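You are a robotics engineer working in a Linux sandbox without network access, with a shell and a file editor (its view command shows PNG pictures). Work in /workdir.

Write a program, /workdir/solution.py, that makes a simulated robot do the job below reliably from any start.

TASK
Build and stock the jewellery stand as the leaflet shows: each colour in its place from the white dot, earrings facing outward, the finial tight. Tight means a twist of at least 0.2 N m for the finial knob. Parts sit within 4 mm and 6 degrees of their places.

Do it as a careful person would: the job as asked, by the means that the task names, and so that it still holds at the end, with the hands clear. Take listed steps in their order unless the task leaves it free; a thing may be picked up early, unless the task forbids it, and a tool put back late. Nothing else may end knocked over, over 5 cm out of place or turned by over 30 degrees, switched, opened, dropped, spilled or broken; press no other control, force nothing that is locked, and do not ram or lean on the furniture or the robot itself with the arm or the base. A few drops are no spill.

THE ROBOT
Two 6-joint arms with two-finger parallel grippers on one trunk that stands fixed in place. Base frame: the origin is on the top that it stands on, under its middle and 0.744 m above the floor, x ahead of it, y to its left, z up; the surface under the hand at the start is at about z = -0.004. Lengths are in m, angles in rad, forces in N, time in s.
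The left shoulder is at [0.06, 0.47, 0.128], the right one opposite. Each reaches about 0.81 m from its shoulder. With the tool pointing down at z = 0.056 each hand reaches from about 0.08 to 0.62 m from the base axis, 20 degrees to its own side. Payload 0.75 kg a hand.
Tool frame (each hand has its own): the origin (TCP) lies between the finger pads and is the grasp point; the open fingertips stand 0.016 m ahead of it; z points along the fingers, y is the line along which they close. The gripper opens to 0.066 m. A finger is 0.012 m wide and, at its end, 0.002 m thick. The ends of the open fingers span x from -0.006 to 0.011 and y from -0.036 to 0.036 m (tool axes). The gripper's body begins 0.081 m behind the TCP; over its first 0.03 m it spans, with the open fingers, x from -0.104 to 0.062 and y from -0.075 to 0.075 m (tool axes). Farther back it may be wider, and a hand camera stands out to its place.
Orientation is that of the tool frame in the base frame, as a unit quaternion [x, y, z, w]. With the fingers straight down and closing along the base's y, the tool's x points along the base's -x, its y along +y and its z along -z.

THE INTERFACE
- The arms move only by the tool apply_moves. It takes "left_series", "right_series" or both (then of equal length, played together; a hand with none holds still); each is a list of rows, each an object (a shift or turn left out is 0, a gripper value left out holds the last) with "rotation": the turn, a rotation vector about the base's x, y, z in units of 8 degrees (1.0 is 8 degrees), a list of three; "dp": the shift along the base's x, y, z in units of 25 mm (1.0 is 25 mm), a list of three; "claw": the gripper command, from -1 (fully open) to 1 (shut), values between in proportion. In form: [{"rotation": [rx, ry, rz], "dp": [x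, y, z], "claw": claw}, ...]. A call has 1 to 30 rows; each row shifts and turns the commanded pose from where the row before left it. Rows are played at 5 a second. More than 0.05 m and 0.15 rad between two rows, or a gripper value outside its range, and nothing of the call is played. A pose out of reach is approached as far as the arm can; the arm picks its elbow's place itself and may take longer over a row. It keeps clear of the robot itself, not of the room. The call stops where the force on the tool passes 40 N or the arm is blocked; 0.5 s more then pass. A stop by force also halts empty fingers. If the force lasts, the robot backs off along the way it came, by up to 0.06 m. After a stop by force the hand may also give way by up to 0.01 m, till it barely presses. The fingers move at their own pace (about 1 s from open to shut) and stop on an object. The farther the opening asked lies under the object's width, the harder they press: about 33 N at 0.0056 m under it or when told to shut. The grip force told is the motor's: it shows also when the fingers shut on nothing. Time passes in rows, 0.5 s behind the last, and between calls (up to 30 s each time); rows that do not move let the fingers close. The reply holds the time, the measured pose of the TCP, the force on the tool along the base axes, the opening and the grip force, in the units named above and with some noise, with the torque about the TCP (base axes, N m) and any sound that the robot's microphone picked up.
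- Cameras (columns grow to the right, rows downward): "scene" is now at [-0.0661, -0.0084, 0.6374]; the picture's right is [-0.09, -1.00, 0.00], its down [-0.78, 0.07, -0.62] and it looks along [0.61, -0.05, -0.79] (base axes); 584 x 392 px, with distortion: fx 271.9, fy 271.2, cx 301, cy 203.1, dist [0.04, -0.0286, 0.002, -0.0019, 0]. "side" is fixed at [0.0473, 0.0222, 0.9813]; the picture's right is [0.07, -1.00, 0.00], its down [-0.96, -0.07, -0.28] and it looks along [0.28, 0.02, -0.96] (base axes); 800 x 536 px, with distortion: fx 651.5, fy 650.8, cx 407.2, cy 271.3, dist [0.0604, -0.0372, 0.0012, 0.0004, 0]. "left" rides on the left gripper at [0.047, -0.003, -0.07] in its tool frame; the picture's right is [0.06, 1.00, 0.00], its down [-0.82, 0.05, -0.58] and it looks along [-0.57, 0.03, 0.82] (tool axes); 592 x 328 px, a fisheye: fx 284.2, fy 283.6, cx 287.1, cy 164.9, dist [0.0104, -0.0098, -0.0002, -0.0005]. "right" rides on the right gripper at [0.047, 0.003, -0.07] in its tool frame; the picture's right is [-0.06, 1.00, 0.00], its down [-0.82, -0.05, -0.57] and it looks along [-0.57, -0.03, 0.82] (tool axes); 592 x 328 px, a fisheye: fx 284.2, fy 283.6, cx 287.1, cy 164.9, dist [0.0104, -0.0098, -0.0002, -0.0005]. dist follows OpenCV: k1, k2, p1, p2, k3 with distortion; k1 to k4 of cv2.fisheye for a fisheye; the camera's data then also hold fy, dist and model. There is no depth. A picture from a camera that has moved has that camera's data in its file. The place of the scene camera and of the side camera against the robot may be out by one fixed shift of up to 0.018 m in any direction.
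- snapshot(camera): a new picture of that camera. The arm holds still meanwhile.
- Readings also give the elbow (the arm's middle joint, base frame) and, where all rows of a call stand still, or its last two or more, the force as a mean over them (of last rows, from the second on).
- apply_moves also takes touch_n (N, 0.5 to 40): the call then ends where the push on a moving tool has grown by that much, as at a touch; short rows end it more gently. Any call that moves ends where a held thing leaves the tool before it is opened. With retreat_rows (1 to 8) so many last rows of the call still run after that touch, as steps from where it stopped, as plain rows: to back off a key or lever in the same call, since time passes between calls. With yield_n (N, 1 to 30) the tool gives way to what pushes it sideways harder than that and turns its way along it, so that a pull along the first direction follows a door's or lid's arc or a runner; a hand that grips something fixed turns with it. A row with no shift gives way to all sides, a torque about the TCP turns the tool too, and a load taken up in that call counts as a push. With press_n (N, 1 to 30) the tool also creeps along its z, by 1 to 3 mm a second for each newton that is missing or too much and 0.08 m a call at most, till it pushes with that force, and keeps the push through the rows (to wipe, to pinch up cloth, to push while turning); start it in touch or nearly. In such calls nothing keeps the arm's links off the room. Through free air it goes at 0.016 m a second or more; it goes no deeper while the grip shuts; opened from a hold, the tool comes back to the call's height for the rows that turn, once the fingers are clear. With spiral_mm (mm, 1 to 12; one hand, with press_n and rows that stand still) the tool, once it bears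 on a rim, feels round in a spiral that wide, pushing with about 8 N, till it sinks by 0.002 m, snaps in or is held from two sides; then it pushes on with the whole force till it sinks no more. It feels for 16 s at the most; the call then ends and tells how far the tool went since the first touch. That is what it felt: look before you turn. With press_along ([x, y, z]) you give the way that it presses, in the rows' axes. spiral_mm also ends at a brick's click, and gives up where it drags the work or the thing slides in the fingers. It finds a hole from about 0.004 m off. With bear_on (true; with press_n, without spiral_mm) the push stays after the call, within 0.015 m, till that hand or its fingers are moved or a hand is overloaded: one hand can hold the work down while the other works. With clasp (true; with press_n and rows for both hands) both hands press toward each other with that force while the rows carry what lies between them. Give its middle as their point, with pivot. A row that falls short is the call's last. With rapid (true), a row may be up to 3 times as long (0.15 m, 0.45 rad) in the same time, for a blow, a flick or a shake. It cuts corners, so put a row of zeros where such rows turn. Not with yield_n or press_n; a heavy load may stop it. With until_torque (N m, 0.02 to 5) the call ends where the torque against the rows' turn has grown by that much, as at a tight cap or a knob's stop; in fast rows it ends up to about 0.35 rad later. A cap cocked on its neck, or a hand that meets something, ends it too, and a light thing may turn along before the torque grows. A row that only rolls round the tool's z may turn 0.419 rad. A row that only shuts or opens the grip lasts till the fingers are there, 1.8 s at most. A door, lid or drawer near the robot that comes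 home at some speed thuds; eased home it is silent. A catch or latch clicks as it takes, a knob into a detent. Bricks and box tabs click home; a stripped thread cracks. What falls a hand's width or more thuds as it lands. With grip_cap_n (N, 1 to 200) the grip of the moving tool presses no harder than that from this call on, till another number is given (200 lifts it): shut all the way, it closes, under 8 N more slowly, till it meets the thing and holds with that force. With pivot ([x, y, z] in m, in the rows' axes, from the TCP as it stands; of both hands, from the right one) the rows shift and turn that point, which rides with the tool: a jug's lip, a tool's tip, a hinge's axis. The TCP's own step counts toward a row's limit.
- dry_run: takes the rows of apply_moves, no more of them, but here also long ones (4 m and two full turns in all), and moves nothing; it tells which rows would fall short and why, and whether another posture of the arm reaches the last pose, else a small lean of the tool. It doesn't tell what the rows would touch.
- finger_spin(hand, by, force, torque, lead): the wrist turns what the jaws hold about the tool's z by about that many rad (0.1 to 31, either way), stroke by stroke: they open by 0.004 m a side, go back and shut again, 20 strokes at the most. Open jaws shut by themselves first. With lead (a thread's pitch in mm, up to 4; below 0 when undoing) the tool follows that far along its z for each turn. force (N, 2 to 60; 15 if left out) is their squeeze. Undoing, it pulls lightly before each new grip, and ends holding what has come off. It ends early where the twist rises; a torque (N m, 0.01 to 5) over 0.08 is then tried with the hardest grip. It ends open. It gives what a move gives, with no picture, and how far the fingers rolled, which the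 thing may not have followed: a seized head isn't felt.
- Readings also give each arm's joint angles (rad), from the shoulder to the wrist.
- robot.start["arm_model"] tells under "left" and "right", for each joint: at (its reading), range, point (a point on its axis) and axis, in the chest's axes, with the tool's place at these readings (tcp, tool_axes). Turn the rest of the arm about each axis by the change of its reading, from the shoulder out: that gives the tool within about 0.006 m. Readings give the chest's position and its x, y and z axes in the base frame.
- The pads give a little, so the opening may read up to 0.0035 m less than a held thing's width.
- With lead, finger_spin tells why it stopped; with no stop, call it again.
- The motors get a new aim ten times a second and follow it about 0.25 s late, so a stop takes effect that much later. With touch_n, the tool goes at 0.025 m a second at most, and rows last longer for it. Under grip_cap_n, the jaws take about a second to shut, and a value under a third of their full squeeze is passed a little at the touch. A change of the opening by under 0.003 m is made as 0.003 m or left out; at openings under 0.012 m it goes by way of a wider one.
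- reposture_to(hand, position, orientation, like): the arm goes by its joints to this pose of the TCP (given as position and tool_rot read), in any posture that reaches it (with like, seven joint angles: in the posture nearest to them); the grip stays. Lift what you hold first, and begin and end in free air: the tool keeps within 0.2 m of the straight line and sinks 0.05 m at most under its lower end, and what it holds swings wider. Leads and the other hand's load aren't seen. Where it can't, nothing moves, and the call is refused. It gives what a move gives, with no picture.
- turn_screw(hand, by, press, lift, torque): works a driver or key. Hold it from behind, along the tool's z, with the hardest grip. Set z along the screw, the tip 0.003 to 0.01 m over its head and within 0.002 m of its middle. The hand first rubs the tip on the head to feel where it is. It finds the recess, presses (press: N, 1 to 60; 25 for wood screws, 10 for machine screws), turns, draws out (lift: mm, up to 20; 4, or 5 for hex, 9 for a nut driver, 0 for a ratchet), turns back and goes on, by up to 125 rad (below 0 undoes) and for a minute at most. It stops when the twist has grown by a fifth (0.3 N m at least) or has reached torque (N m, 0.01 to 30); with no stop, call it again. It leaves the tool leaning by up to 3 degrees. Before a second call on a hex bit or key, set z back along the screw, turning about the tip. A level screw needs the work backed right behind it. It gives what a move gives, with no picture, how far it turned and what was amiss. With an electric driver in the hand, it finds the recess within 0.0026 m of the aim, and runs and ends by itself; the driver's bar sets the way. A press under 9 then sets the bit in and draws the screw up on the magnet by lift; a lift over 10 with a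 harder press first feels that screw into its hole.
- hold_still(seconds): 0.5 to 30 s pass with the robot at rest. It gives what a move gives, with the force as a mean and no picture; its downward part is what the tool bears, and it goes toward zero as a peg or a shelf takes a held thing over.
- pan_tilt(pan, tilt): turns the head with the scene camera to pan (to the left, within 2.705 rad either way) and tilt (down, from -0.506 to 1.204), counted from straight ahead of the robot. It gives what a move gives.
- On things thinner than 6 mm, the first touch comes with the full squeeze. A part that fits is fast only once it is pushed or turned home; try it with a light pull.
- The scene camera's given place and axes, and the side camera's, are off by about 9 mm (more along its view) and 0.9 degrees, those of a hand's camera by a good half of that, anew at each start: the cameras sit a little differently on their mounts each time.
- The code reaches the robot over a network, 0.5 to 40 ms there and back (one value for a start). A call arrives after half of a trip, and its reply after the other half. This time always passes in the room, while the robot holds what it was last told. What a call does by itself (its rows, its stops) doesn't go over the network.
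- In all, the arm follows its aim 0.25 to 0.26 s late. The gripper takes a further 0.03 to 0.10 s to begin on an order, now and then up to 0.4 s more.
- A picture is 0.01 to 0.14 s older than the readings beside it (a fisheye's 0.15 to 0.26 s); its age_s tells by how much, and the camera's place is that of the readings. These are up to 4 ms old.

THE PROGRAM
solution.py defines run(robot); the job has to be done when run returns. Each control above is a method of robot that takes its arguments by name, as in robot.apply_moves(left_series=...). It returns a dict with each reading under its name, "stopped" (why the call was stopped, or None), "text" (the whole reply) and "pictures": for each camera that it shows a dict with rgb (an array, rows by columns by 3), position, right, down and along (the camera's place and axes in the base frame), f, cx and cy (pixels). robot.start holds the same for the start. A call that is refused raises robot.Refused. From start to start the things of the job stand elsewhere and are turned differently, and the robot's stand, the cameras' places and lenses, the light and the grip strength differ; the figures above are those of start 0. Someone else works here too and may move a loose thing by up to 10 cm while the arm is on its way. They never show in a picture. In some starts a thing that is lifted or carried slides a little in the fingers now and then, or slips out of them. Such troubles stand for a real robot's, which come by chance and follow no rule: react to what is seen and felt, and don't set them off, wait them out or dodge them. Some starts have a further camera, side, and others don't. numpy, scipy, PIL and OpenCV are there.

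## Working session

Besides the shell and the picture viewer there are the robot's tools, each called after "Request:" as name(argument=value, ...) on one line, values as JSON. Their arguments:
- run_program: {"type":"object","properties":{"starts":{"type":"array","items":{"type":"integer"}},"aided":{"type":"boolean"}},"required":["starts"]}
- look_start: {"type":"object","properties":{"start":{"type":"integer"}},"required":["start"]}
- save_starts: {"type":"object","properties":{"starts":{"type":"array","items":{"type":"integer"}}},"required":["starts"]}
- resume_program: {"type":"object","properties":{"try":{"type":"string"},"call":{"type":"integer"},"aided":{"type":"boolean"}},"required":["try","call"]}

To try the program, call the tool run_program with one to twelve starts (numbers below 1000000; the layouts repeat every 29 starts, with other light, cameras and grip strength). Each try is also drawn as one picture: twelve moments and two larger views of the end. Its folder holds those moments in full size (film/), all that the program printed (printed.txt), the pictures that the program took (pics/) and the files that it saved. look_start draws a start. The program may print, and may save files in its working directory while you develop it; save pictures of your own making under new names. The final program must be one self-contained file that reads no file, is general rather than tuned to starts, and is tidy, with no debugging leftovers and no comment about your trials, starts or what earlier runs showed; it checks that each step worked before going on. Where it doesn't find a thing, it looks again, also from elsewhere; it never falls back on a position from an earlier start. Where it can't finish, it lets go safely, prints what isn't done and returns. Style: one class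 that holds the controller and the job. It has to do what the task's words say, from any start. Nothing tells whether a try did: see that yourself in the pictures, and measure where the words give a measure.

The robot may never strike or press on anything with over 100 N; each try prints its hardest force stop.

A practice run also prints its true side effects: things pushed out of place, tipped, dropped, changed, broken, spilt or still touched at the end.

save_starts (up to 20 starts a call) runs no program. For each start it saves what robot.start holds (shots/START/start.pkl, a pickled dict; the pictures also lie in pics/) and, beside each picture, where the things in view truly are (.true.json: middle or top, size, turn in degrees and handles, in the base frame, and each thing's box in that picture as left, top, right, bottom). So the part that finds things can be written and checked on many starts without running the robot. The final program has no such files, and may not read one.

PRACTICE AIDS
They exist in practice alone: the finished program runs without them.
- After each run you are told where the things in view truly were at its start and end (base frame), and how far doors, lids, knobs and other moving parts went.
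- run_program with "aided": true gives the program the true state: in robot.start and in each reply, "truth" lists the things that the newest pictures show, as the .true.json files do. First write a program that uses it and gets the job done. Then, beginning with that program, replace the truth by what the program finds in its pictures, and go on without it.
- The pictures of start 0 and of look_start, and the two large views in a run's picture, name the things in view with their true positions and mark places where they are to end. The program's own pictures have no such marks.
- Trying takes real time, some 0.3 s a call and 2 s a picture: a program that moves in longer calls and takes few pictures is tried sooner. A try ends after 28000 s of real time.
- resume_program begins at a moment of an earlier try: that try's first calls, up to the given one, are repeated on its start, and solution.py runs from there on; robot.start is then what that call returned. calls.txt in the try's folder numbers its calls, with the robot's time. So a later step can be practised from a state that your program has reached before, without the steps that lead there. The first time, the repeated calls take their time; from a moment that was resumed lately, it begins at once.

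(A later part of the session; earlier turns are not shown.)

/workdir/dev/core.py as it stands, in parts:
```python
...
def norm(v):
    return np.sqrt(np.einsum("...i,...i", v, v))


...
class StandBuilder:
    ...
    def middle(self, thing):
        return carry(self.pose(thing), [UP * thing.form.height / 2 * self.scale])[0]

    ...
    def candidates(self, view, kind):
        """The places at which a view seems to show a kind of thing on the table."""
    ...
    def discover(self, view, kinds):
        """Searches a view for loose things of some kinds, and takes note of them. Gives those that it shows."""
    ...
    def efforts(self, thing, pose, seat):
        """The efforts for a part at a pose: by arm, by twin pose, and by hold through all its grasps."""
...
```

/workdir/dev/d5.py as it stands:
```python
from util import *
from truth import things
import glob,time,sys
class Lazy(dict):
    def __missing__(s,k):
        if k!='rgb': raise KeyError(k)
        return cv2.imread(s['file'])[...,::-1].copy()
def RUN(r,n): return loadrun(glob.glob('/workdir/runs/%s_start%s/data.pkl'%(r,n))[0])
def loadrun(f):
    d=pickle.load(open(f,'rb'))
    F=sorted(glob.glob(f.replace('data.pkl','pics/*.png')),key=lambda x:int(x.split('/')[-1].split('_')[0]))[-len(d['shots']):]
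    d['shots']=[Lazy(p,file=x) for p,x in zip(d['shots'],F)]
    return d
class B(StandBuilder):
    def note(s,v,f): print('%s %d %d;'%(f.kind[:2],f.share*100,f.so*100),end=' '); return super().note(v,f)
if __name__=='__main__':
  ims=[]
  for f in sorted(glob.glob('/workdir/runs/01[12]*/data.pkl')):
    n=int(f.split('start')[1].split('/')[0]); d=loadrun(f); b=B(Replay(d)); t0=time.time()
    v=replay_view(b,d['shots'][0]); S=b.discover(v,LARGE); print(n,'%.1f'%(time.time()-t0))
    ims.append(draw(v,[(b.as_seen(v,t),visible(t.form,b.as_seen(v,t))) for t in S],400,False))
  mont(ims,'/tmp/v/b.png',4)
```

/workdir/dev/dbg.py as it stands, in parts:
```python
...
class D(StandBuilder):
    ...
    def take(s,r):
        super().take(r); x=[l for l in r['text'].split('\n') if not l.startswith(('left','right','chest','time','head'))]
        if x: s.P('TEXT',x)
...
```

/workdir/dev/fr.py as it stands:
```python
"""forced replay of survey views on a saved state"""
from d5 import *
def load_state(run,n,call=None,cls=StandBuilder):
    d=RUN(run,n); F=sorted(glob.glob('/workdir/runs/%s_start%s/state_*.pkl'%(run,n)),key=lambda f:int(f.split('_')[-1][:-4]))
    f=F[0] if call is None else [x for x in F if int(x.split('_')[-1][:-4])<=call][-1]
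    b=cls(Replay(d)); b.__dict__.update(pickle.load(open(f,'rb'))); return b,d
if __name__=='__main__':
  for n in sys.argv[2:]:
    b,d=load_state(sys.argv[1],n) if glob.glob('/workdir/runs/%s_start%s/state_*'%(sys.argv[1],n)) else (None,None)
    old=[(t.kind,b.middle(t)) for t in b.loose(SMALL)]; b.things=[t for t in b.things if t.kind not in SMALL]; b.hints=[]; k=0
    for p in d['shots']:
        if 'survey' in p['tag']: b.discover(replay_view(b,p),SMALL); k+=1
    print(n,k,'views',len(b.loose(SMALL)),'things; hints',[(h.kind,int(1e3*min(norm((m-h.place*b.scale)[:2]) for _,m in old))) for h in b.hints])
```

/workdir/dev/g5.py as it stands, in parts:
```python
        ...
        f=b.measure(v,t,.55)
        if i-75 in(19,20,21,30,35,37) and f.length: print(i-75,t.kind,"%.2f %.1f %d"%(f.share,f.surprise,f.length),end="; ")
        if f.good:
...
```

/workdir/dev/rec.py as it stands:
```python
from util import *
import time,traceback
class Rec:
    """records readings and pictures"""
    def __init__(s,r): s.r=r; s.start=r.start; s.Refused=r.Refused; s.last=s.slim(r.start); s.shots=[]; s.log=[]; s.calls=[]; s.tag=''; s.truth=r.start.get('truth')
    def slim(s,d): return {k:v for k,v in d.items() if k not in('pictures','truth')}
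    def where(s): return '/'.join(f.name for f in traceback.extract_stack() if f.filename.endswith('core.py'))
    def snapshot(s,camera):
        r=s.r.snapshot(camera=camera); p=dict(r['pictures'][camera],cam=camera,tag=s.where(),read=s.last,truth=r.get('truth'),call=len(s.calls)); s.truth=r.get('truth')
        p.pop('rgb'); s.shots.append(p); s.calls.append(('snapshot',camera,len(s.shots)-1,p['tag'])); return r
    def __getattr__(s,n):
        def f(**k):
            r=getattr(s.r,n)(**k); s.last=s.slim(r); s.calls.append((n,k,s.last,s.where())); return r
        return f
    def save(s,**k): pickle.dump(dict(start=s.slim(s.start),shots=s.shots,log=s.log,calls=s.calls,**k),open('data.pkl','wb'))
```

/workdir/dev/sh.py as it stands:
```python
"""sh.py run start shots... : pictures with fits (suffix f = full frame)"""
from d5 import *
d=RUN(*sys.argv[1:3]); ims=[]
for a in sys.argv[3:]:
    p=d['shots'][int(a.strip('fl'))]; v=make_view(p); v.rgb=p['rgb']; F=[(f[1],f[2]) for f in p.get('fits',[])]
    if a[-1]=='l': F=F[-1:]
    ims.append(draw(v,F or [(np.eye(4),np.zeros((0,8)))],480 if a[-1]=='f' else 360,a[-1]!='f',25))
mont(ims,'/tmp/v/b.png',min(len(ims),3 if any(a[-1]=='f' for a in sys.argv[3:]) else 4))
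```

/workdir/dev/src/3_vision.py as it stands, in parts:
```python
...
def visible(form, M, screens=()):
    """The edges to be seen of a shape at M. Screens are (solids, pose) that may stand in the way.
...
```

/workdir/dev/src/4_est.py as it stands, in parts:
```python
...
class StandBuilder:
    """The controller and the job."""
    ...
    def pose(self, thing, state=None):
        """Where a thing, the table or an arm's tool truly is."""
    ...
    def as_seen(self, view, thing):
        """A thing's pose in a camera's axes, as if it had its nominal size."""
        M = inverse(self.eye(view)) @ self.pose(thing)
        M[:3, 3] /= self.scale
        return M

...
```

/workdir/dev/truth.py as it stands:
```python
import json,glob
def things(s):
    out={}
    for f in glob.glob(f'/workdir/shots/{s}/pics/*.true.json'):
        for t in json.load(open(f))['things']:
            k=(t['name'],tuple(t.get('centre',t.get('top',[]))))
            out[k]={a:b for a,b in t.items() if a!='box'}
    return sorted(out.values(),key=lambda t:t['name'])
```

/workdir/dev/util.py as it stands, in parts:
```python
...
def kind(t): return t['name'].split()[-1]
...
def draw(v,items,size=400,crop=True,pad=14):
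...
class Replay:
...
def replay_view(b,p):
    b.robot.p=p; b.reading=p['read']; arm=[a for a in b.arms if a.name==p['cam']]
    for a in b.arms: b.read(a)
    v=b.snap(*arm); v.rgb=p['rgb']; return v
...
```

Request:
run_program(starts=[61,62,63,67], aided=true)

```text
start 61: the program ran to its end; ended at 2293 s after 960 calls; force stops 0; side effects: none; picture: runs/031_start61/film.png
truly, at the start (base frame, m): jewellery stand base middle [0.332, 0.002, 0.008], turned -94.0 degrees; stand post middle [0.231, -0.178, 0.092], turned 129.0 degrees; ring tier middle [0.437, 0.266, 0.025], turned -39.0 degrees; header sign middle [0.465, -0.01, 0.007], turned -107.0 degrees; ring cone middle [0.197, -0.081, 0.019], turned 8.0 degrees; resin ring middle [0.137, -0.106, 0.0], turned 21.0 degrees; ring cone middle [0.533, -0.196, 0.019], turned -87.0 degrees; resin ring middle [0.579, -0.285, 0.0], turned -85.0 degrees; ring cone middle [0.292, -0.175, 0.019], turned -154.0 degrees; resin ring middle [0.388, -0.398, 0.0], turned 68.0 degrees; ring cone middle [0.312, -0.344, 0.019], turned 80.0 degrees; resin ring middle [0.219, -0.126, 0.0], turned -19.0 degrees; drop earring card middle [0.26, 0.259, 0.029], turned -111.0 degrees; drop earring card middle [0.192, 0.211, 0.029], turned -111.0 degrees; drop earring card middle [0.241, 0.341, 0.029], turned -111.0 degrees; drop earring card middle [0.235, 0.195, 0.029], turned -111.0 degrees
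truly, at the end (base frame, m): jewellery stand base middle [0.335, 0.003, 0.008], turned -100.0 degrees; stand post middle [0.335, 0.003, 0.097], turned 79.0 degrees; ring tier middle [0.335, 0.003, 0.13], turned 78.0 degrees; header sign middle [0.335, 0.003, 0.172], turned -101.0 degrees; ring cone middle [0.311, -0.492, 0.005], turned 164.0 degrees; resin ring middle [0.137, -0.106, 0.0], turned 21.0 degrees; ring cone middle [0.344, 0.275, 0.005], turned -17.0 degrees; resin ring middle [0.579, -0.285, 0.0], turned -85.0 degrees; ring cone middle [0.329, -0.131, 0.005], turned 27.0 degrees; resin ring middle [0.387, -0.385, 0.0], turned 74.0 degrees; ring cone middle [0.392, -0.405, 0.004], turned -94.0 degrees; resin ring middle [0.507, 0.008, 0.006], turned -2.0 degrees; drop earring card middle [0.26, 0.259, 0.029], turned -111.0 degrees; drop earring card middle [0.192, 0.211, 0.029], turned -111.0 degrees; drop earring card middle [0.241, 0.341, 0.029], turned -111.0 degrees; drop earring card middle [0.235, 0.195, 0.029], turned -111.0 degrees
post: it slipped from the fingers; post: it slipped from the fingers; post: it cannot be found; post: it cannot be found; OK post
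tier: it slipped from the fingers; OK tier
cone: it slipped from the fingers; OK cone
yellow ring: it slipped from the fingers; yellow ring: neither hand can bring it there; yellow ring: neither hand can bring it there; yellow ring: neither hand can bring it there; yellow ring: neither hand can bring it there; yellow ring: neither hand can bring it there; FAIL yellow ring
sign: it slipped from the fingers; OK sign
finial: it slipped from the fingers; OK finial
fitted 5 cpu 509

start 62: the program ran to its end; ended at 1632 s after 744 calls; force stops 0; side effects: none; picture: runs/031_start62/film.png
truly, at the start (base frame, m): jewellery stand base middle [0.231, -0.053, 0.012], turned -87.0 degrees; stand post middle [0.383, -0.018, 0.098], turned -171.0 degrees; ring tier middle [0.385, 0.144, 0.029], turned 16.0 degrees; header sign middle [0.474, 0.281, 0.012], turned -15.0 degrees; ring cone middle [0.494, -0.094, 0.024], turned 23.0 degrees; resin ring middle [0.369, -0.461, 0.004], turned 49.0 degrees; ring cone middle [0.437, -0.176, 0.024], turned 94.0 degrees; resin ring middle [0.295, -0.187, 0.004], turned -36.0 degrees; ring cone middle [0.514, -0.3, 0.024], turned -69.0 degrees; resin ring middle [0.264, -0.422, 0.004], turned 33.0 degrees; ring cone middle [0.307, -0.242, 0.024], turned -1.0 degrees; resin ring middle [0.225, -0.369, 0.004], turned -102.0 degrees; drop earring card middle [0.256, 0.203, 0.033], turned -92.0 degrees; drop earring card middle [0.206, 0.134, 0.033], turned -92.0 degrees; drop earring card middle [0.21, 0.275, 0.033], turned -92.0 degrees; drop earring card middle [0.254, 0.133, 0.033], turned -92.0 degrees
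truly, at the end (base frame, m): jewellery stand base middle [0.231, -0.052, 0.012], turned -88.0 degrees; stand post middle [0.231, -0.052, 0.103], turned -179.0 degrees; ring tier middle [0.231, -0.052, 0.137], turned -89.0 degrees; header sign middle [0.231, -0.052, 0.18], turned -90.0 degrees; ring cone middle [0.296, 0.099, 0.009], turned 125.0 degrees; resin ring middle [0.369, -0.461, 0.004], turned 49.0 degrees; ring cone middle [0.437, -0.176, 0.024], turned 94.0 degrees; resin ring middle [0.295, -0.187, 0.004], turned -36.0 degrees; ring cone middle [0.514, -0.3, 0.024], turned -69.0 degrees; resin ring middle [0.264, -0.422, 0.004], turned 33.0 degrees; ring cone middle [0.261, -0.022, 0.133], turned -8.0 degrees; resin ring middle [0.262, -0.021, 0.129], turned 49.0 degrees; drop earring card middle [0.256, 0.203, 0.033], turned -92.0 degrees; drop earring card middle [0.206, 0.134, 0.033], turned -92.0 degrees; drop earring card middle [0.21, 0.275, 0.033], turned -92.0 degrees; drop earring card middle [0.254, 0.133, 0.033], turned -92.0 degrees
post: it slipped from the fingers; OK post
tier: it slipped from the fingers; OK tier
cone: it slipped from the fingers; OK cone
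yellow ring: it slipped from the fingers; OK yellow ring
sign: it slipped from the fingers; OK sign
finial: it slipped from the fingers; OK finial
fitted 6 cpu 245

start 63: the program ran to its end; ended at 1456 s after 584 calls; force stops 0; side effects: js finial is still touched; picture: runs/031_start63/film.png
truly, at the start (base frame, m): jewellery stand base middle [0.284, 0.121, 0.01], turned -23.0 degrees; stand post middle [0.317, -0.24, 0.097], turned -73.0 degrees; ring tier middle [0.423, 0.391, 0.028], turned -72.0 degrees; header sign middle [0.546, -0.041, 0.01], turned -105.0 degrees; ring cone middle [0.223, -0.107, 0.022], turned 91.0 degrees; resin ring middle [0.278, -0.295, 0.002], turned -112.0 degrees; ring cone middle [0.211, -0.242, 0.022], turned -116.0 degrees; resin ring middle [0.091, -0.187, 0.002], turned -32.0 degrees; ring cone middle [0.294, -0.058, 0.007], turned -134.0 degrees; resin ring middle [0.173, -0.121, 0.002], turned 2.0 degrees; ring cone middle [0.254, -0.204, 0.022], turned 52.0 degrees; resin ring middle [0.453, -0.266, 0.002], turned 113.0 degrees; drop earring card middle [0.25, 0.378, 0.032], turned -114.0 degrees; drop earring card middle [0.177, 0.331, 0.032], turned -114.0 degrees; drop earring card middle [0.235, 0.463, 0.032], turned -114.0 degrees; drop earring card middle [0.221, 0.312, 0.032], turned -114.0 degrees
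truly, at the end (base frame, m): jewellery stand base middle [0.284, 0.121, 0.01], turned -22.0 degrees; stand post middle [0.283, 0.121, 0.13], turned -113.0 degrees; ring tier middle [0.283, 0.121, 0.164], turned -22.0 degrees; header sign middle [0.545, -0.089, 0.01], turned -97.0 degrees; ring cone middle [0.038, -0.059, 0.007], turned 143.0 degrees; resin ring middle [0.278, -0.295, 0.002], turned -112.0 degrees; ring cone middle [0.331, -0.072, 0.007], turned 113.0 degrees; resin ring middle [0.091, -0.187, 0.002], turned -32.0 degrees; ring cone middle [0.294, -0.058, 0.007], turned -134.0 degrees; resin ring middle [0.113, -0.138, 0.002], turned -18.0 degrees; ring cone middle [0.266, 0.161, 0.16], turned 33.0 degrees; resin ring middle [0.266, 0.16, 0.156], turned 163.0 degrees; drop earring card middle [0.25, 0.378, 0.032], turned -114.0 degrees; drop earring card middle [0.177, 0.331, 0.032], turned -114.0 degrees; drop earring card middle [0.235, 0.463, 0.032], turned -114.0 degrees; drop earring card middle [0.221, 0.312, 0.032], turned -114.0 degrees
post: it slipped from the fingers; OK post
tier: it slipped from the fingers; OK tier
cone: it cannot be found; cone: it slipped from the fingers; OK cone
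yellow ring: it slipped from the fingers; OK yellow ring
sign: it cannot be found; sign: neither hand can bring it there; sign: it cannot be found; sign: it cannot be found; sign: it cannot be found; sign: it cannot be found; FAIL sign
finial: it slipped from the fingers; ValueError('max() iterable argument is empty') ['feel', 'feel', 'has_caught', 'the']
fitted 4 cpu 319

start 67: the program ran to its end; ended at 1498 s after 667 calls; force stops 0; side effects: none; picture: runs/031_start67/film.png
truly, at the start (base frame, m): jewellery stand base middle [0.177, -0.002, 0.009], turned 96.0 degrees; stand post middle [0.46, -0.201, 0.09], turned 29.0 degrees; ring tier middle [0.406, 0.293, 0.025], turned 88.0 degrees; header sign middle [0.45, 0.1, 0.009], turned -81.0 degrees; ring cone middle [0.21, -0.201, 0.02], turned -78.0 degrees; resin ring middle [0.178, -0.247, 0.001], turned -26.0 degrees; ring cone middle [0.313, -0.302, 0.006], turned 179.0 degrees; resin ring middle [0.239, -0.313, 0.001], turned 142.0 degrees; ring cone middle [0.453, -0.283, 0.02], turned -164.0 degrees; resin ring middle [0.423, -0.29, 0.001], turned -33.0 degrees; ring cone middle [0.205, -0.153, 0.02], turned -13.0 degrees; resin ring middle [0.266, -0.175, 0.001], turned -52.0 degrees; drop earring card middle [0.268, 0.298, 0.029], turned -79.0 degrees; drop earring card middle [0.238, 0.224, 0.029], turned -79.0 degrees; drop earring card middle [0.211, 0.355, 0.029], turned -79.0 degrees; drop earring card middle [0.281, 0.233, 0.029], turned -79.0 degrees
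truly, at the end (base frame, m): jewellery stand base middle [0.176, -0.003, 0.009], turned 92.0 degrees; stand post middle [0.176, -0.003, 0.095], turned 90.0 degrees; ring tier middle [0.176, -0.003, 0.126], turned -90.0 degrees; header sign middle [0.176, -0.004, 0.167], turned -91.0 degrees; ring cone middle [0.147, -0.032, 0.123], turned 11.0 degrees; resin ring middle [0.178, -0.247, 0.001], turned -26.0 degrees; ring cone middle [0.313, -0.302, 0.006], turned 179.0 degrees; resin ring middle [0.239, -0.313, 0.001], turned 142.0 degrees; ring cone middle [0.453, -0.283, 0.02], turned -164.0 degrees; resin ring middle [0.423, -0.29, 0.001], turned -33.0 degrees; ring cone middle [0.114, -0.285, 0.006], turned 32.0 degrees; resin ring middle [0.185, -0.06, 0.023], turned 139.0 degrees; drop earring card middle [0.268, 0.298, 0.029], turned -79.0 degrees; drop earring card middle [0.238, 0.224, 0.029], turned -79.0 degrees; drop earring card middle [0.211, 0.355, 0.029], turned -79.0 degrees; drop earring card middle [0.281, 0.233, 0.029], turned -79.0 degrees
post: it slipped from the fingers; OK post
tier: it slipped from the fingers; OK tier
cone: it slipped from the fingers; OK cone
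yellow ring: it slipped from the fingers; yellow ring: it is not where it was seen; yellow ring: it is not where it was seen; yellow ring: it is not where it was seen; yellow ring: it is not where it was seen; yellow ring: it is not where it was seen; FAIL yellow ring
sign: it slipped from the fingers; OK sign
finial: it slipped from the fingers; OK finial
fitted 5 cpu 223
```

```bash
cd /workdir/dev && cat > lg.sh <<'E'
#!/bin/bash
# lg.sh run start from to [full]
awk -v a=$3 -v b=$4 '$1>=a && $1<=b' /workdir/runs/$1_start$2/log.txt | if [ -n "$5" ]; then cat; else grep -v "settle\|  sink\|above\|  feel\|STATE\|let_go\|stroke"; fi | sed 's/  */ /g; s/\[0\. 0\. 0\. 0\. 0\. 0\.\]//' | cut -c1-125
E
chmod +x lg.sh; grep "PICK\|TROUBLE\|FALLEN\|DROP\|INSERT\|FORGET\|TEXT" ../runs/031_start61/log.txt | cut -c1-110 | head -50
```

```text
95 t263 PICK post None right tilt 10 w12 h170
103 t277 TEXT ['stopped in row 14 (right hand): the held thing left the tool; the commanded pose is now the me
103 t277 FORGET post None [ 0.23 -0.18  0.14]
103 t277 TROUBLE post it slipped from the fingers
120 t361 FALLEN post [ 0.24 -0.19  0.  ] tilt 0
122 t374 PICK post None right tilt 10 w12 h170
131 t390 DROP post None 0.39 [ 0.25 -0.15  0.15]
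132 t391 FORGET post None [ 0.28 -0.09  0.17]
132 t391 TROUBLE post it slipped from the fingers
148 t470 FALLEN post [ 0.24 -0.07  0.04] tilt 91
178 t566 FORGET post None [0.51 0.16 0.01]
178 t566 TROUBLE post it cannot be found
192 t636 FALLEN post [0.54 0.14 0.04] tilt 92
221 t734 FORGET post None [0.5  0.04 0.01]
221 t734 TROUBLE post it cannot be found
236 t806 FALLEN post [0.54 0.2  0.  ] tilt 90
244 t844 PICK post None right tilt 110 w12 h170
256 t866 INSERT 0
270 t885 PICK post None right tilt 50 w12 h170
281 t908 INSERT 0.018000000000000002
304 t945 PICK tier None left tilt 20 w26 h50
317 t969 DROP tier None 0.96 [0.25 0.03 0.32]
318 t970 TEXT ['heard: thud']
318 t970 FORGET tier None [0.26 0.02 0.28]
318 t970 TROUBLE tier it slipped from the fingers
333 t1043 FALLEN tier [0.21 0.04 0.02] tilt 15
335 t1052 PICK tier None right tilt -20 w26 h50
347 t1073 INSERT 0.0884
368 t1109 PICK cone None left tilt 10 w15 h29
379 t1138 DROP cone None 0.47 [ 0.28 -0.03  0.25]
380 t1139 TEXT ['heard: thud, thud']
380 t1139 FORGET cone None [ 0.29 -0.02  0.26]
380 t1139 TROUBLE cone it slipped from the fingers
383 t1149 PICK cone None right tilt -20 w15 h29
393 t1165 INSERT 0.01
411 t1190 PICK ring yellow left tilt 20 w23 h8
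425 t1224 DROP ring yellow 0.62 [ 0.33 -0.03  0.21]
426 t1225 TEXT ['heard: thud']
426 t1225 FORGET ring yellow [ 0.33 -0.02  0.22]
426 t1225 TROUBLE yellow ring it slipped from the fingers
441 t1275 FALLEN yellow ring [ 0.33 -0.13  0.01] tilt 83
463 t1360 FALLEN yellow ring [0.52 0.   0.01] tilt 87
465 t1365 TROUBLE yellow ring neither hand can bring it there
467 t1368 TROUBLE yellow ring neither hand can bring it there
469 t1372 TROUBLE yellow ring neither hand can bring it there
471 t1375 TROUBLE yellow ring neither hand can bring it there
473 t1379 TROUBLE yellow ring neither hand can bring it there
475 t1382 PICK sign None left tilt -30 w22 h16
490 t1408 DROP sign None 0.13 [ 0.45 -0.01  0.04]
491 t1409 FORGET sign None [ 0.41 -0.02  0.11]
```

View /workdir/runs/031_start61/film.png

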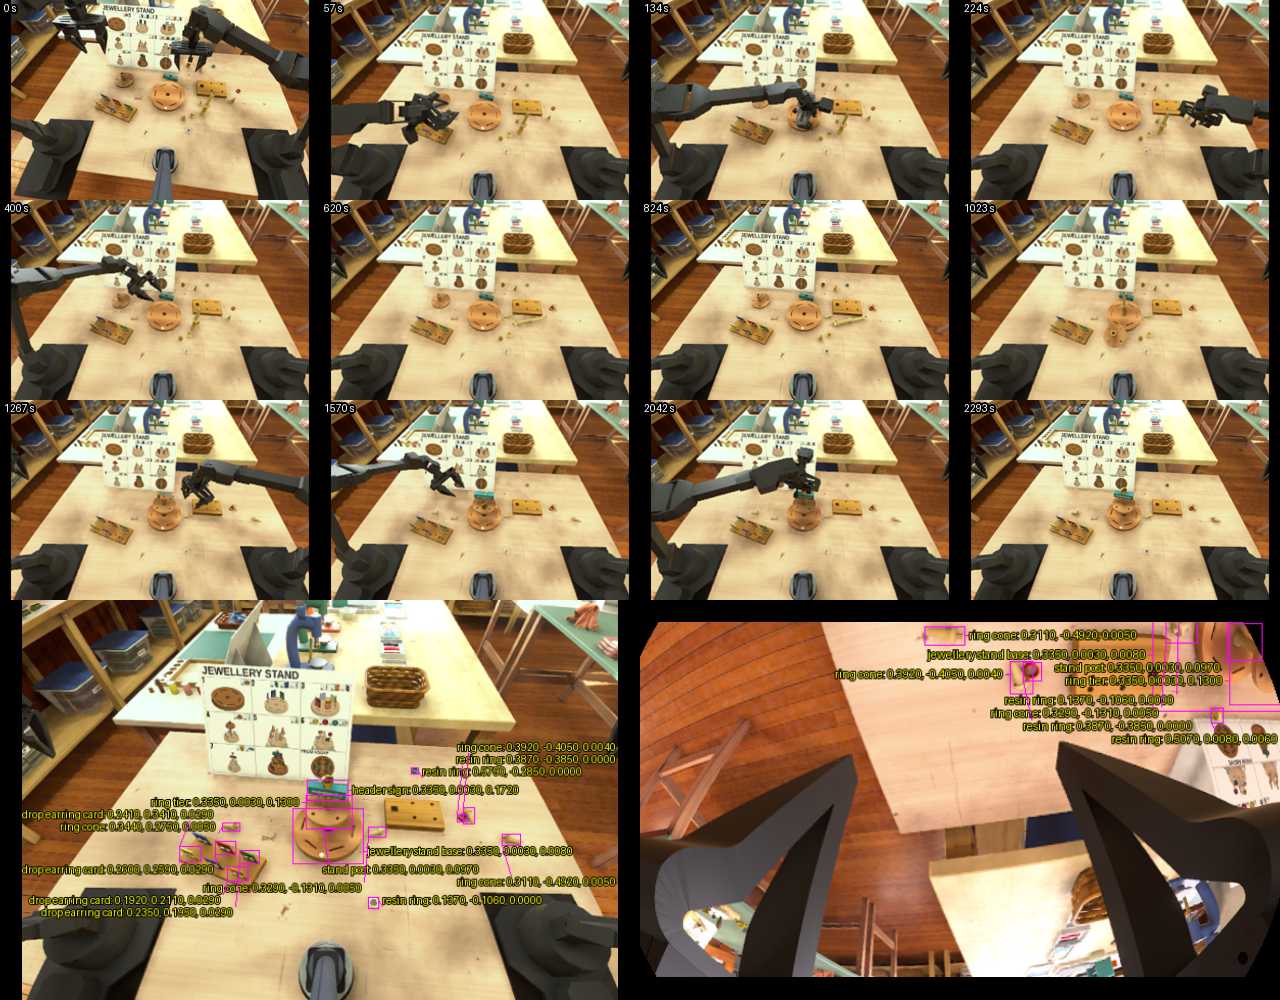

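```bash
cd /workdir/dev && cat > tr2.py <<'E'
"""tr2.py run start [from to]: newly seen truth positions"""
from d5 import *
d=RUN(*sys.argv[1:3]); seen=[]; a,b=map(int,sys.argv[3:5]) if len(sys.argv)>3 else (0,9999)
for k,p in enumerate(d['shots']):
    for x in p.get('truth') or []:
        if not any(kk==kind(x) and norm(np.subtract(x['centre'],c))<.004 for kk,c in seen):
            seen.append((kind(x),x['centre']))
            if k>3 and a<=p['call']<=b and 'feel' not in p['tag']: print('#%d'%k,p['call'],p['tag'][-34:-5],kind(x),x['centre'],x['tilt'])
E
python tr2.py 031 61 130 700; ./lg.sh 031 61 140 180 | head -24; ./lg.sh 031 61 393 410
```

```text
#52 134 t/pair/search/rummage/look_at post [0.253, -0.148, 0.092] 0
#54 139 t/pair/search/rummage/look_at post [0.301, -0.246, 0.01] 90
#54 139 t/pair/search/rummage/look_at cone [0.329, -0.131, 0.005] 103
#54 139 t/pair/search/rummage/look_at ring [0.387, -0.385, 0.0] 0
#54 139 t/pair/search/rummage/look_at cone [0.392, -0.405, 0.004] 102
#100 267 persist/fit_next/bring/insert post [0.209, -0.267, 0.01] 90
#107 300 persist/fit_next/bring/insert post [0.332, 0.002, 0.097] 0
#112 319 t/pair/search/rummage/look_at tier [0.203, 0.046, 0.038] 15
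#124 365 persist/fit_next/bring/insert tier [0.332, 0.001, 0.13] 0
#129 382 _next/is_there/survey/look_at cone [0.311, -0.492, 0.005] 103
#135 408 persist/fit_next/bring/insert cone [0.364, 0.03, 0.126] 0
#140 427 t/pair/search/rummage/look_at ring [0.507, 0.008, 0.006] 90
#163 492 t/pair/search/rummage/look_at sign [0.453, -0.013, 0.007] 0
#175 532 persist/fit_next/bring/insert sign [0.332, 0.002, 0.172] 0
#180 550 t/pair/search/rummage/look_at cone [0.344, 0.275, 0.005] 103
140 t415 tumble [ 0.21 -0.19 -0. ] tilt 51 #54
148 t470 tumble [ 0.24 -0.07 0.04] tilt 91 #57
148 t470 FALLEN post [ 0.24 -0.07 0.04] tilt 91
148 t470 see post 0.26 len501 sur0.5 BAD  #57
148 t470 see post 0.28 len440 sur0.8 BAD  #57
148 t470 see post 0.31 len552 sur0.5 BAD  #57
153 t493 see post 0.31/0.32 len565 sur1.8 BAD  #59
156 t507 see post 0.44/0.44 len478 sur0.8 BAD  #60
162 t522 see post 0.35/0.36 len599 sur1.3 BAD  #62
168 t541 see post 0.28/0.29 len473 sur4.3 BAD  #64
173 t553 see post 0.33/0.32 len557 sur1.6 BAD  #66
175 t561 see post 0.14/0.14 len511 sur1.8 BAD  #67
178 t566 FORGET post None [0.51 0.16 0.01]
178 t566 TROUBLE post it cannot be found
178 t566 RUMMAGE post [0.51 0.16 0.02]
393 t1165 INSERT 0.01
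394 t1165 see cone 0.80/0.81 len252 sur1.2 [-0.3 0.2 0.2 0.6 0.4 -0. ] #133
394 t1165 see base 0.00/0.00 len0 sur0.0 BAD  #133
394 t1165 see post 0.65/0.64 len277 sur1.7 [ 0.2 -0.1 -1.2 -0.1 -0. -0.1] #133
394 t1165 see tier 0.85/0.83 len293 sur1.8 [0.1 0.5 0.7 0.1 0.1 0.1] #133
397 t1169 see base 0.00/0.00 len0 sur0.0 BAD  #134
397 t1169 see post 0.71/0.71 len356 sur2.5 [-0.2 -0.2 0.7 -0.1 0.1 0.2] #134
397 t1169 see tier 0.67/0.68 len525 sur1.0 [ 0.1 0. -0. 0.1 -0. 0. ] #134
407 t1183 fingers 27.2 0.0
409 t1186 see cone 0.78 len163 sur0.7 [ 0.3 0.2 0.1 -0. 0.2 0. ] #135
```

```bash
cd /workdir/dev && grep -n "DROP ring" ../runs/031_start67/log.txt; c=$(grep "DROP ring" ../runs/031_start67/log.txt | cut -d' ' -f1); ./lg.sh 031 67 $c $((c+32)); echo; c=$(grep "STATE sign" ../runs/031_start63/log.txt | head -1| cut -d' ' -f1);  ./lg.sh 031 63 $c $((c+60)); python tr2.py 031 63; python - <<'E'
from fr import *
b,d=load_state('031',61,465); t=b.task.thing
print(b.efforts(t,b.pose(t),None).min((1,2)), b.pose(t)[:3,2], [(x.kind,b.middle(x)) for x in b.things if x.kind in('sign','leaflet')])
E
```

```text
163:267 t676 DROP ring yellow 0.89 [ 0.19 -0.07  0.15]
267 t676 DROP ring yellow 0.89 [ 0.19 -0.07 0.15]
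268 t677 TEXT ['heard: thud']
268 t677 FORGET ring yellow [ 0.18 -0.06 0.16]
268 t677 TROUBLE yellow ring it slipped from the fingers
268 t677 RUMMAGE yellow ring [ 0.18 -0.06 0.02]
276 t704 tumble [ 0.2 -0.06 0.03] tilt 9 #93
284 t736 tumble [ 0.2 -0.06 0.02] tilt 2 #96
284 t736 FALLEN yellow ring [ 0.2 -0.06 0.02] tilt 2
284 t736 see ring 0.89 len212 sur0.3 [ 0.3 -0.1 -0.1 -0.2 0.2 0. ] #96
284 t736 see ring 0.62 len114 sur0.1 [-0. -0. 0. -0.1 -0.1 -0. ] #96
284 t736 see ring 0.86 len258 sur0.8 [-0.2 0. -0.1 -0.3 -0.3 -0. ] #96
286 t741 see ring 0.88 len239 sur0.5 [-0.4 -0.1 0. 0.4 -0.2 0. ] #97
286 t741 PICK ring yellow right tilt 20 w23 h8
288 t749 see ring 0.00/0.00 len0 sur0.0 BAD  #98
289 t750 TROUBLE yellow ring it is not where it was seen
292 t758 see ring 0.86 len237 sur0.4 [ 0.2 -0.1 -0.1 -0.5 -0.1 -0. ] #99
292 t758 PICK ring yellow right tilt 20 w23 h8
295 t769 see ring 0.00/0.00 len0 sur0.0 BAD  #100
296 t771 TROUBLE yellow ring it is not where it was seen
299 t780 see ring 0.90 len238 sur0.4 [ 0.2 -0.3 -0.1 0.2 -0. -0. ] #101
299 t780 PICK ring yellow right tilt 20 w23 h8

355 t866 see ring 0.56 len308 sur1.0 [ 0.7 0.5 -0. -0.1 0.3 0.1] #116
357 t872 see sign 0.39/0.40 len350 sur2.2 BAD  #117
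359 t875 see sign 0.37/0.34 len368 sur1.6 BAD  #118
364 t884 see sign 0.38/0.38 len351 sur2.3 BAD  #120
366 t886 see sign 0.31/0.31 len358 sur3.6 BAD  #121
371 t899 see sign 0.37/0.39 len366 sur2.4 BAD  #123
373 t905 see sign 0.34/0.33 len352 sur1.5 BAD  #124
376 t910 FORGET sign None [0.74 0.59 0.01]
376 t910 TROUBLE sign it cannot be found
376 t910 RUMMAGE sign [0.74 0.59 0.02]
381 t925 TEXT ['stops so far: 1', 'stopped in row 14 (left hand): the arm was blocked (hand on something outside); the comman
382 t929 TEXT ['stops so far: 1']
383 t930 TEXT ['stops so far: 1']
385 t935 TEXT ['stops so far: 1']
386 t935 see sign 0.33/0.37 len355 sur1.2 BAD  #129
387 t937 TEXT ['stops so far: 1']
388 t937 see sign 0.36/0.32 len365 sur1.0 BAD  #130
389 t941 TEXT ['stops so far: 1']
390 t942 TEXT ['stops so far: 1']
392 t947 TEXT ['stops so far: 1']
393 t947 see sign 0.37/0.38 len356 sur1.2 BAD  #132
394 t950 TEXT ['stops so far: 1']
395 t950 see sign 0.35/0.37 len367 sur2.5 BAD  #133
396 t954 TEXT ['stops so far: 1']
397 t955 TEXT ['stops so far: 1']
399 t962 TEXT ['stops so far: 1']
400 t962 see sign 0.32/0.36 len363 sur2.6 BAD  #135
401 t969 TEXT ['stops so far: 1']
402 t970 TEXT ['stops so far: 1']
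404 t974 TEXT ['stops so far: 1']
405 t974 see sign 0.65/0.67 len366 sur0.9 [-0.5 -0.5 -1.4 -0.1 -0. 1.8] #137
405 t974 TROUBLE sign neither hand can bring it there
406 t977 TEXT ['stops so far: 1']
407 t977 see sign 0.34/0.38 len354 sur0.4 BAD  #138
408 t979 TEXT ['stops so far: 1']
409 t979 see sign 0.40/0.35 len365 sur1.0 BAD  #139
410 t983 TEXT ['stops so far: 1']
411 t984 TEXT ['stops so far: 1']
413 t989 TEXT ['stops so far: 1']
414 t989 see sign 0.34/0.35 len356 sur1.3 BAD  #141
415 t992 TEXT ['stops so far: 1']
#56 138 t/pair/search/rummage/look_at post [0.154, -0.065, 0.013] 90
#56 138 t/pair/search/rummage/look_at cone [0.038, -0.059, 0.007] 103
#56 138 t/pair/search/rummage/look_at ring [0.113, -0.138, 0.002] 0
#68 181 persist/fit_next/bring/insert post [0.284, 0.121, 0.103] 0
#73 195 t/pair/search/rummage/look_at tier [0.423, 0.356, 0.028] 0
#85 239 persist/fit_next/bring/insert tier [0.284, 0.121, 0.136] 0
#93 266 _next/is_there/survey/look_at cone [0.331, -0.072, 0.007] 103
#99 292 persist/fit_next/bring/insert cone [0.268, 0.161, 0.132] 0
#104 309 t/pair/search/rummage/look_at ring [0.152, -0.053, 0.002] 180
#116 354 persist/fit_next/bring/insert ring [0.267, 0.162, 0.128] 180
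#149 431 t/pair/search/rummage/look_at sign [0.545, -0.06, 0.01] 0
#158 450 t/pair/search/rummage/look_at sign [0.545, -0.064, 0.01] 0
#161 456 t/pair/search/rummage/look_at sign [0.544, -0.074, 0.01] 0
#176 492 t/pair/search/rummage/look_at sign [0.544, -0.083, 0.01] 0
#179 499 t/pair/search/rummage/look_at sign [0.545, -0.088, 0.01] 0
[inf inf] [0.02 1.   0.05] [('leaflet', array([0.61, 0.16, 0.13])), ('sign', array([ 0.46, -0.01,  0.01]))]
```

```bash
cd /workdir/dev && sed -i "s/('left','right','chest','time','head')/('left','right','chest','time','head','stops so')/" dbg.py && grep "see sign" ../runs/031_start63/log.txt | head -3; grep "stopped in" ../runs/031_start63/log.txt | cut -c1-140; python sh.py 031 63 117f 118f 120f 129f 137f 138f;  cp /tmp/v/b.png /tmp/v/a.png; python sh.py 031 67 97f 98f 100f; python - <<'E'
import cv2,numpy as np
a=cv2.imread('/tmp/v/a.png'); b=cv2.imread('/tmp/v/b.png'); cv2.imwrite('/tmp/v/b.png',np.vstack([a,b]))
E
```

```text
94 t255   see sign 0.32/0.33 len355 sur0.7 BAD [0. 0. 0. 0. 0. 0.] #39
99 t266   see sign 0.35/0.37 len360 sur0.8 BAD [0. 0. 0. 0. 0. 0.] #41
104 t276   see sign 0.36/0.37 len356 sur1.8 BAD [0. 0. 0. 0. 0. 0.] #43
381 t925 TEXT ['stops so far: 1', 'stopped in row 14 (left hand): the arm was blocked (hand on something outside); the commanded pose is now
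```

View /tmp/v/b.png

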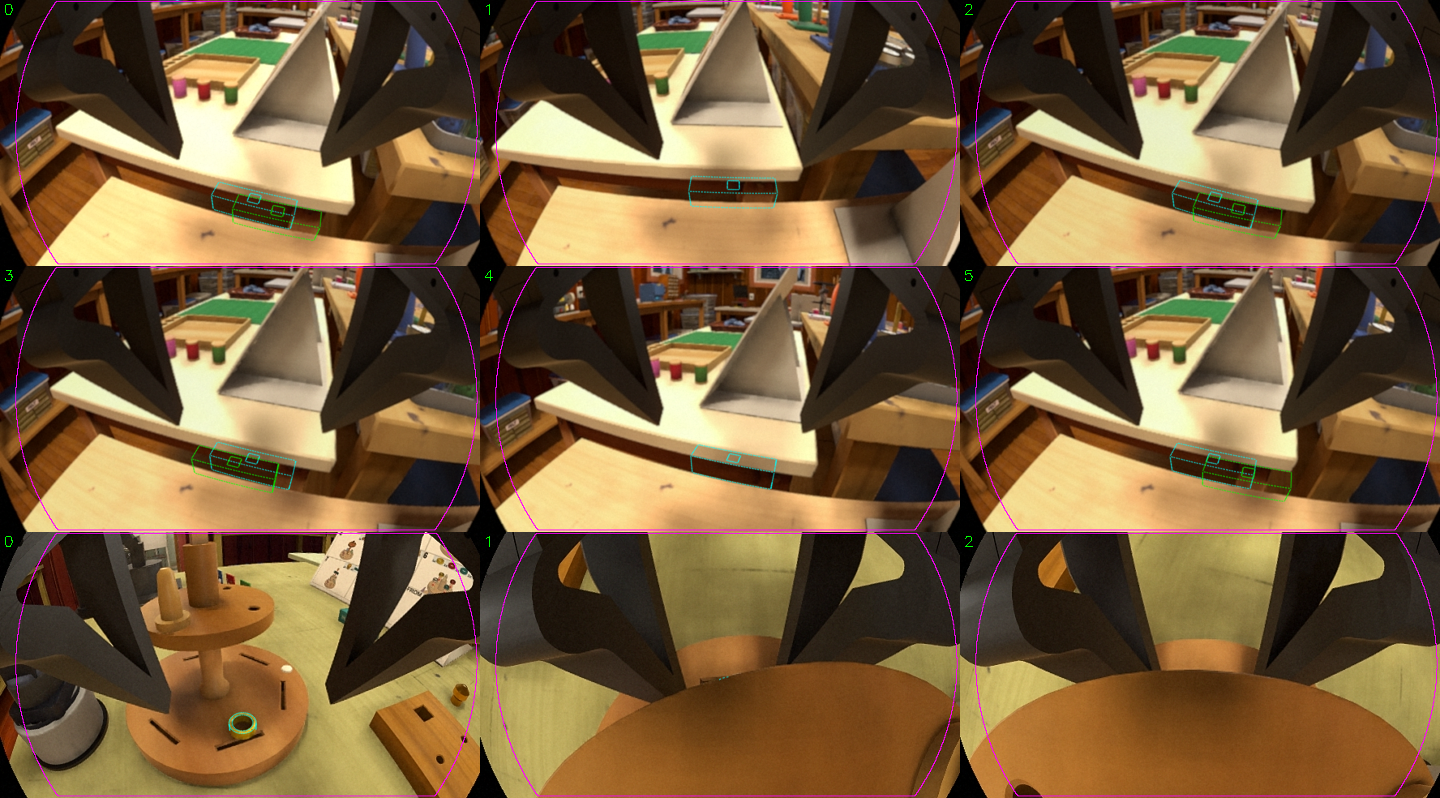

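```bash
cd /workdir/dev && cat ov.py | head -30; python - <<'E'
from fr import *
import collections
R=collections.defaultdict(list)
for s in range(29):
    for t in things(s).values() if isinstance(things(s),dict) else things(s): R[kind(t)].append(t['centre'][:2])
for k,v in R.items(): v=np.array(v); print(k,v.min(0),v.max(0),norm(v).max().round(2))
d=RUN('031',63); b=StandBuilder(Replay(d)); v=replay_view(b,d['shots'][0])
for k in ('sign','leaflet'):
  for f in sorted(b.candidates(v,k),key=lambda f:-f.evidence)[:5]: print(k,f.pose[:3,3],'%.2f %.1f'%(f.share,f.evidence))
S=b.discover(v,LARGE)
cv2.imwrite('/tmp/v/b.png',draw(v,[(b.as_seen(v,t),visible(t.form,b.as_seen(v,t))[::2]) for t in S],1168,False)[:520,:,::-1])
E
```

```text
"""overview regression"""
import os; os.environ['OPENBLAS_NUM_THREADS']='1'
from d5 import *
cv2.setNumThreads(1); bad=[]; n_=0
for f in sorted(glob.glob('/workdir/runs/01[124]*/data.pkl')+glob.glob('/workdir/runs/022*/data.pkl')):
    d=pickle.load(open(f,'rb'))
    if 'rgb' not in d['shots'][0]: d=loadrun(f)
    n=int(f.split('start')[1].split('/')[0]); b=StandBuilder(Replay(d)); p=[p for p in d['shots'] if p['cam']=='scene'][0]
    S=b.discover(replay_view(b,p),LARGE); T=things(n%29); T=list(T.values()) if isinstance(T,dict) else T; n_+=1
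    for k in LARGE:
        t=[t for t in T if kind(t)==k]; s=[s for s in S if s.kind==k]
        if not s: bad.append((n,k,'none'))
        elif t and norm((b.middle(s[0])-t[0]['centre'])[:2])>.05: bad.append((n,k,'off'))
print(n_,bad)
card [0.16 0.1 ] [0.36 0.48] 0.55
sign [ 0.13 -0.26] [0.57 0.28] 0.62
base [ 0.18 -0.07] [0.37 0.16] 0.37
ring [ 0.07 -0.48] [0.64 0.15] 0.7
cone [ 0.11 -0.44] [0.57 0.15] 0.62
tier [0.37 0.12] [0.48 0.43] 0.59
post [ 0.02 -0.35] [0.64 0.16] 0.68
sign [ 0.57 -0.05  0.  ] 0.93 10.4
sign [ 0.43 -0.32  0.  ] 0.58 4.9
sign [ 0.46 -0.34  0.  ] 0.64 4.8
sign [ 0.38 -0.07  0.  ] 0.62 4.1
sign [ 0.41 -0.31  0.  ] 0.55 4.0
leaflet [0.55 0.24 0.  ] 0.68 58.1
leaflet [0.55 0.24 0.  ] 0.67 57.5
leaflet [0.55 0.24 0.  ] 0.67 56.9
leaflet [0.55 0.24 0.  ] 0.66 55.5
leaflet [ 0.3  -0.09 -0.  ] 0.49 45.3
```

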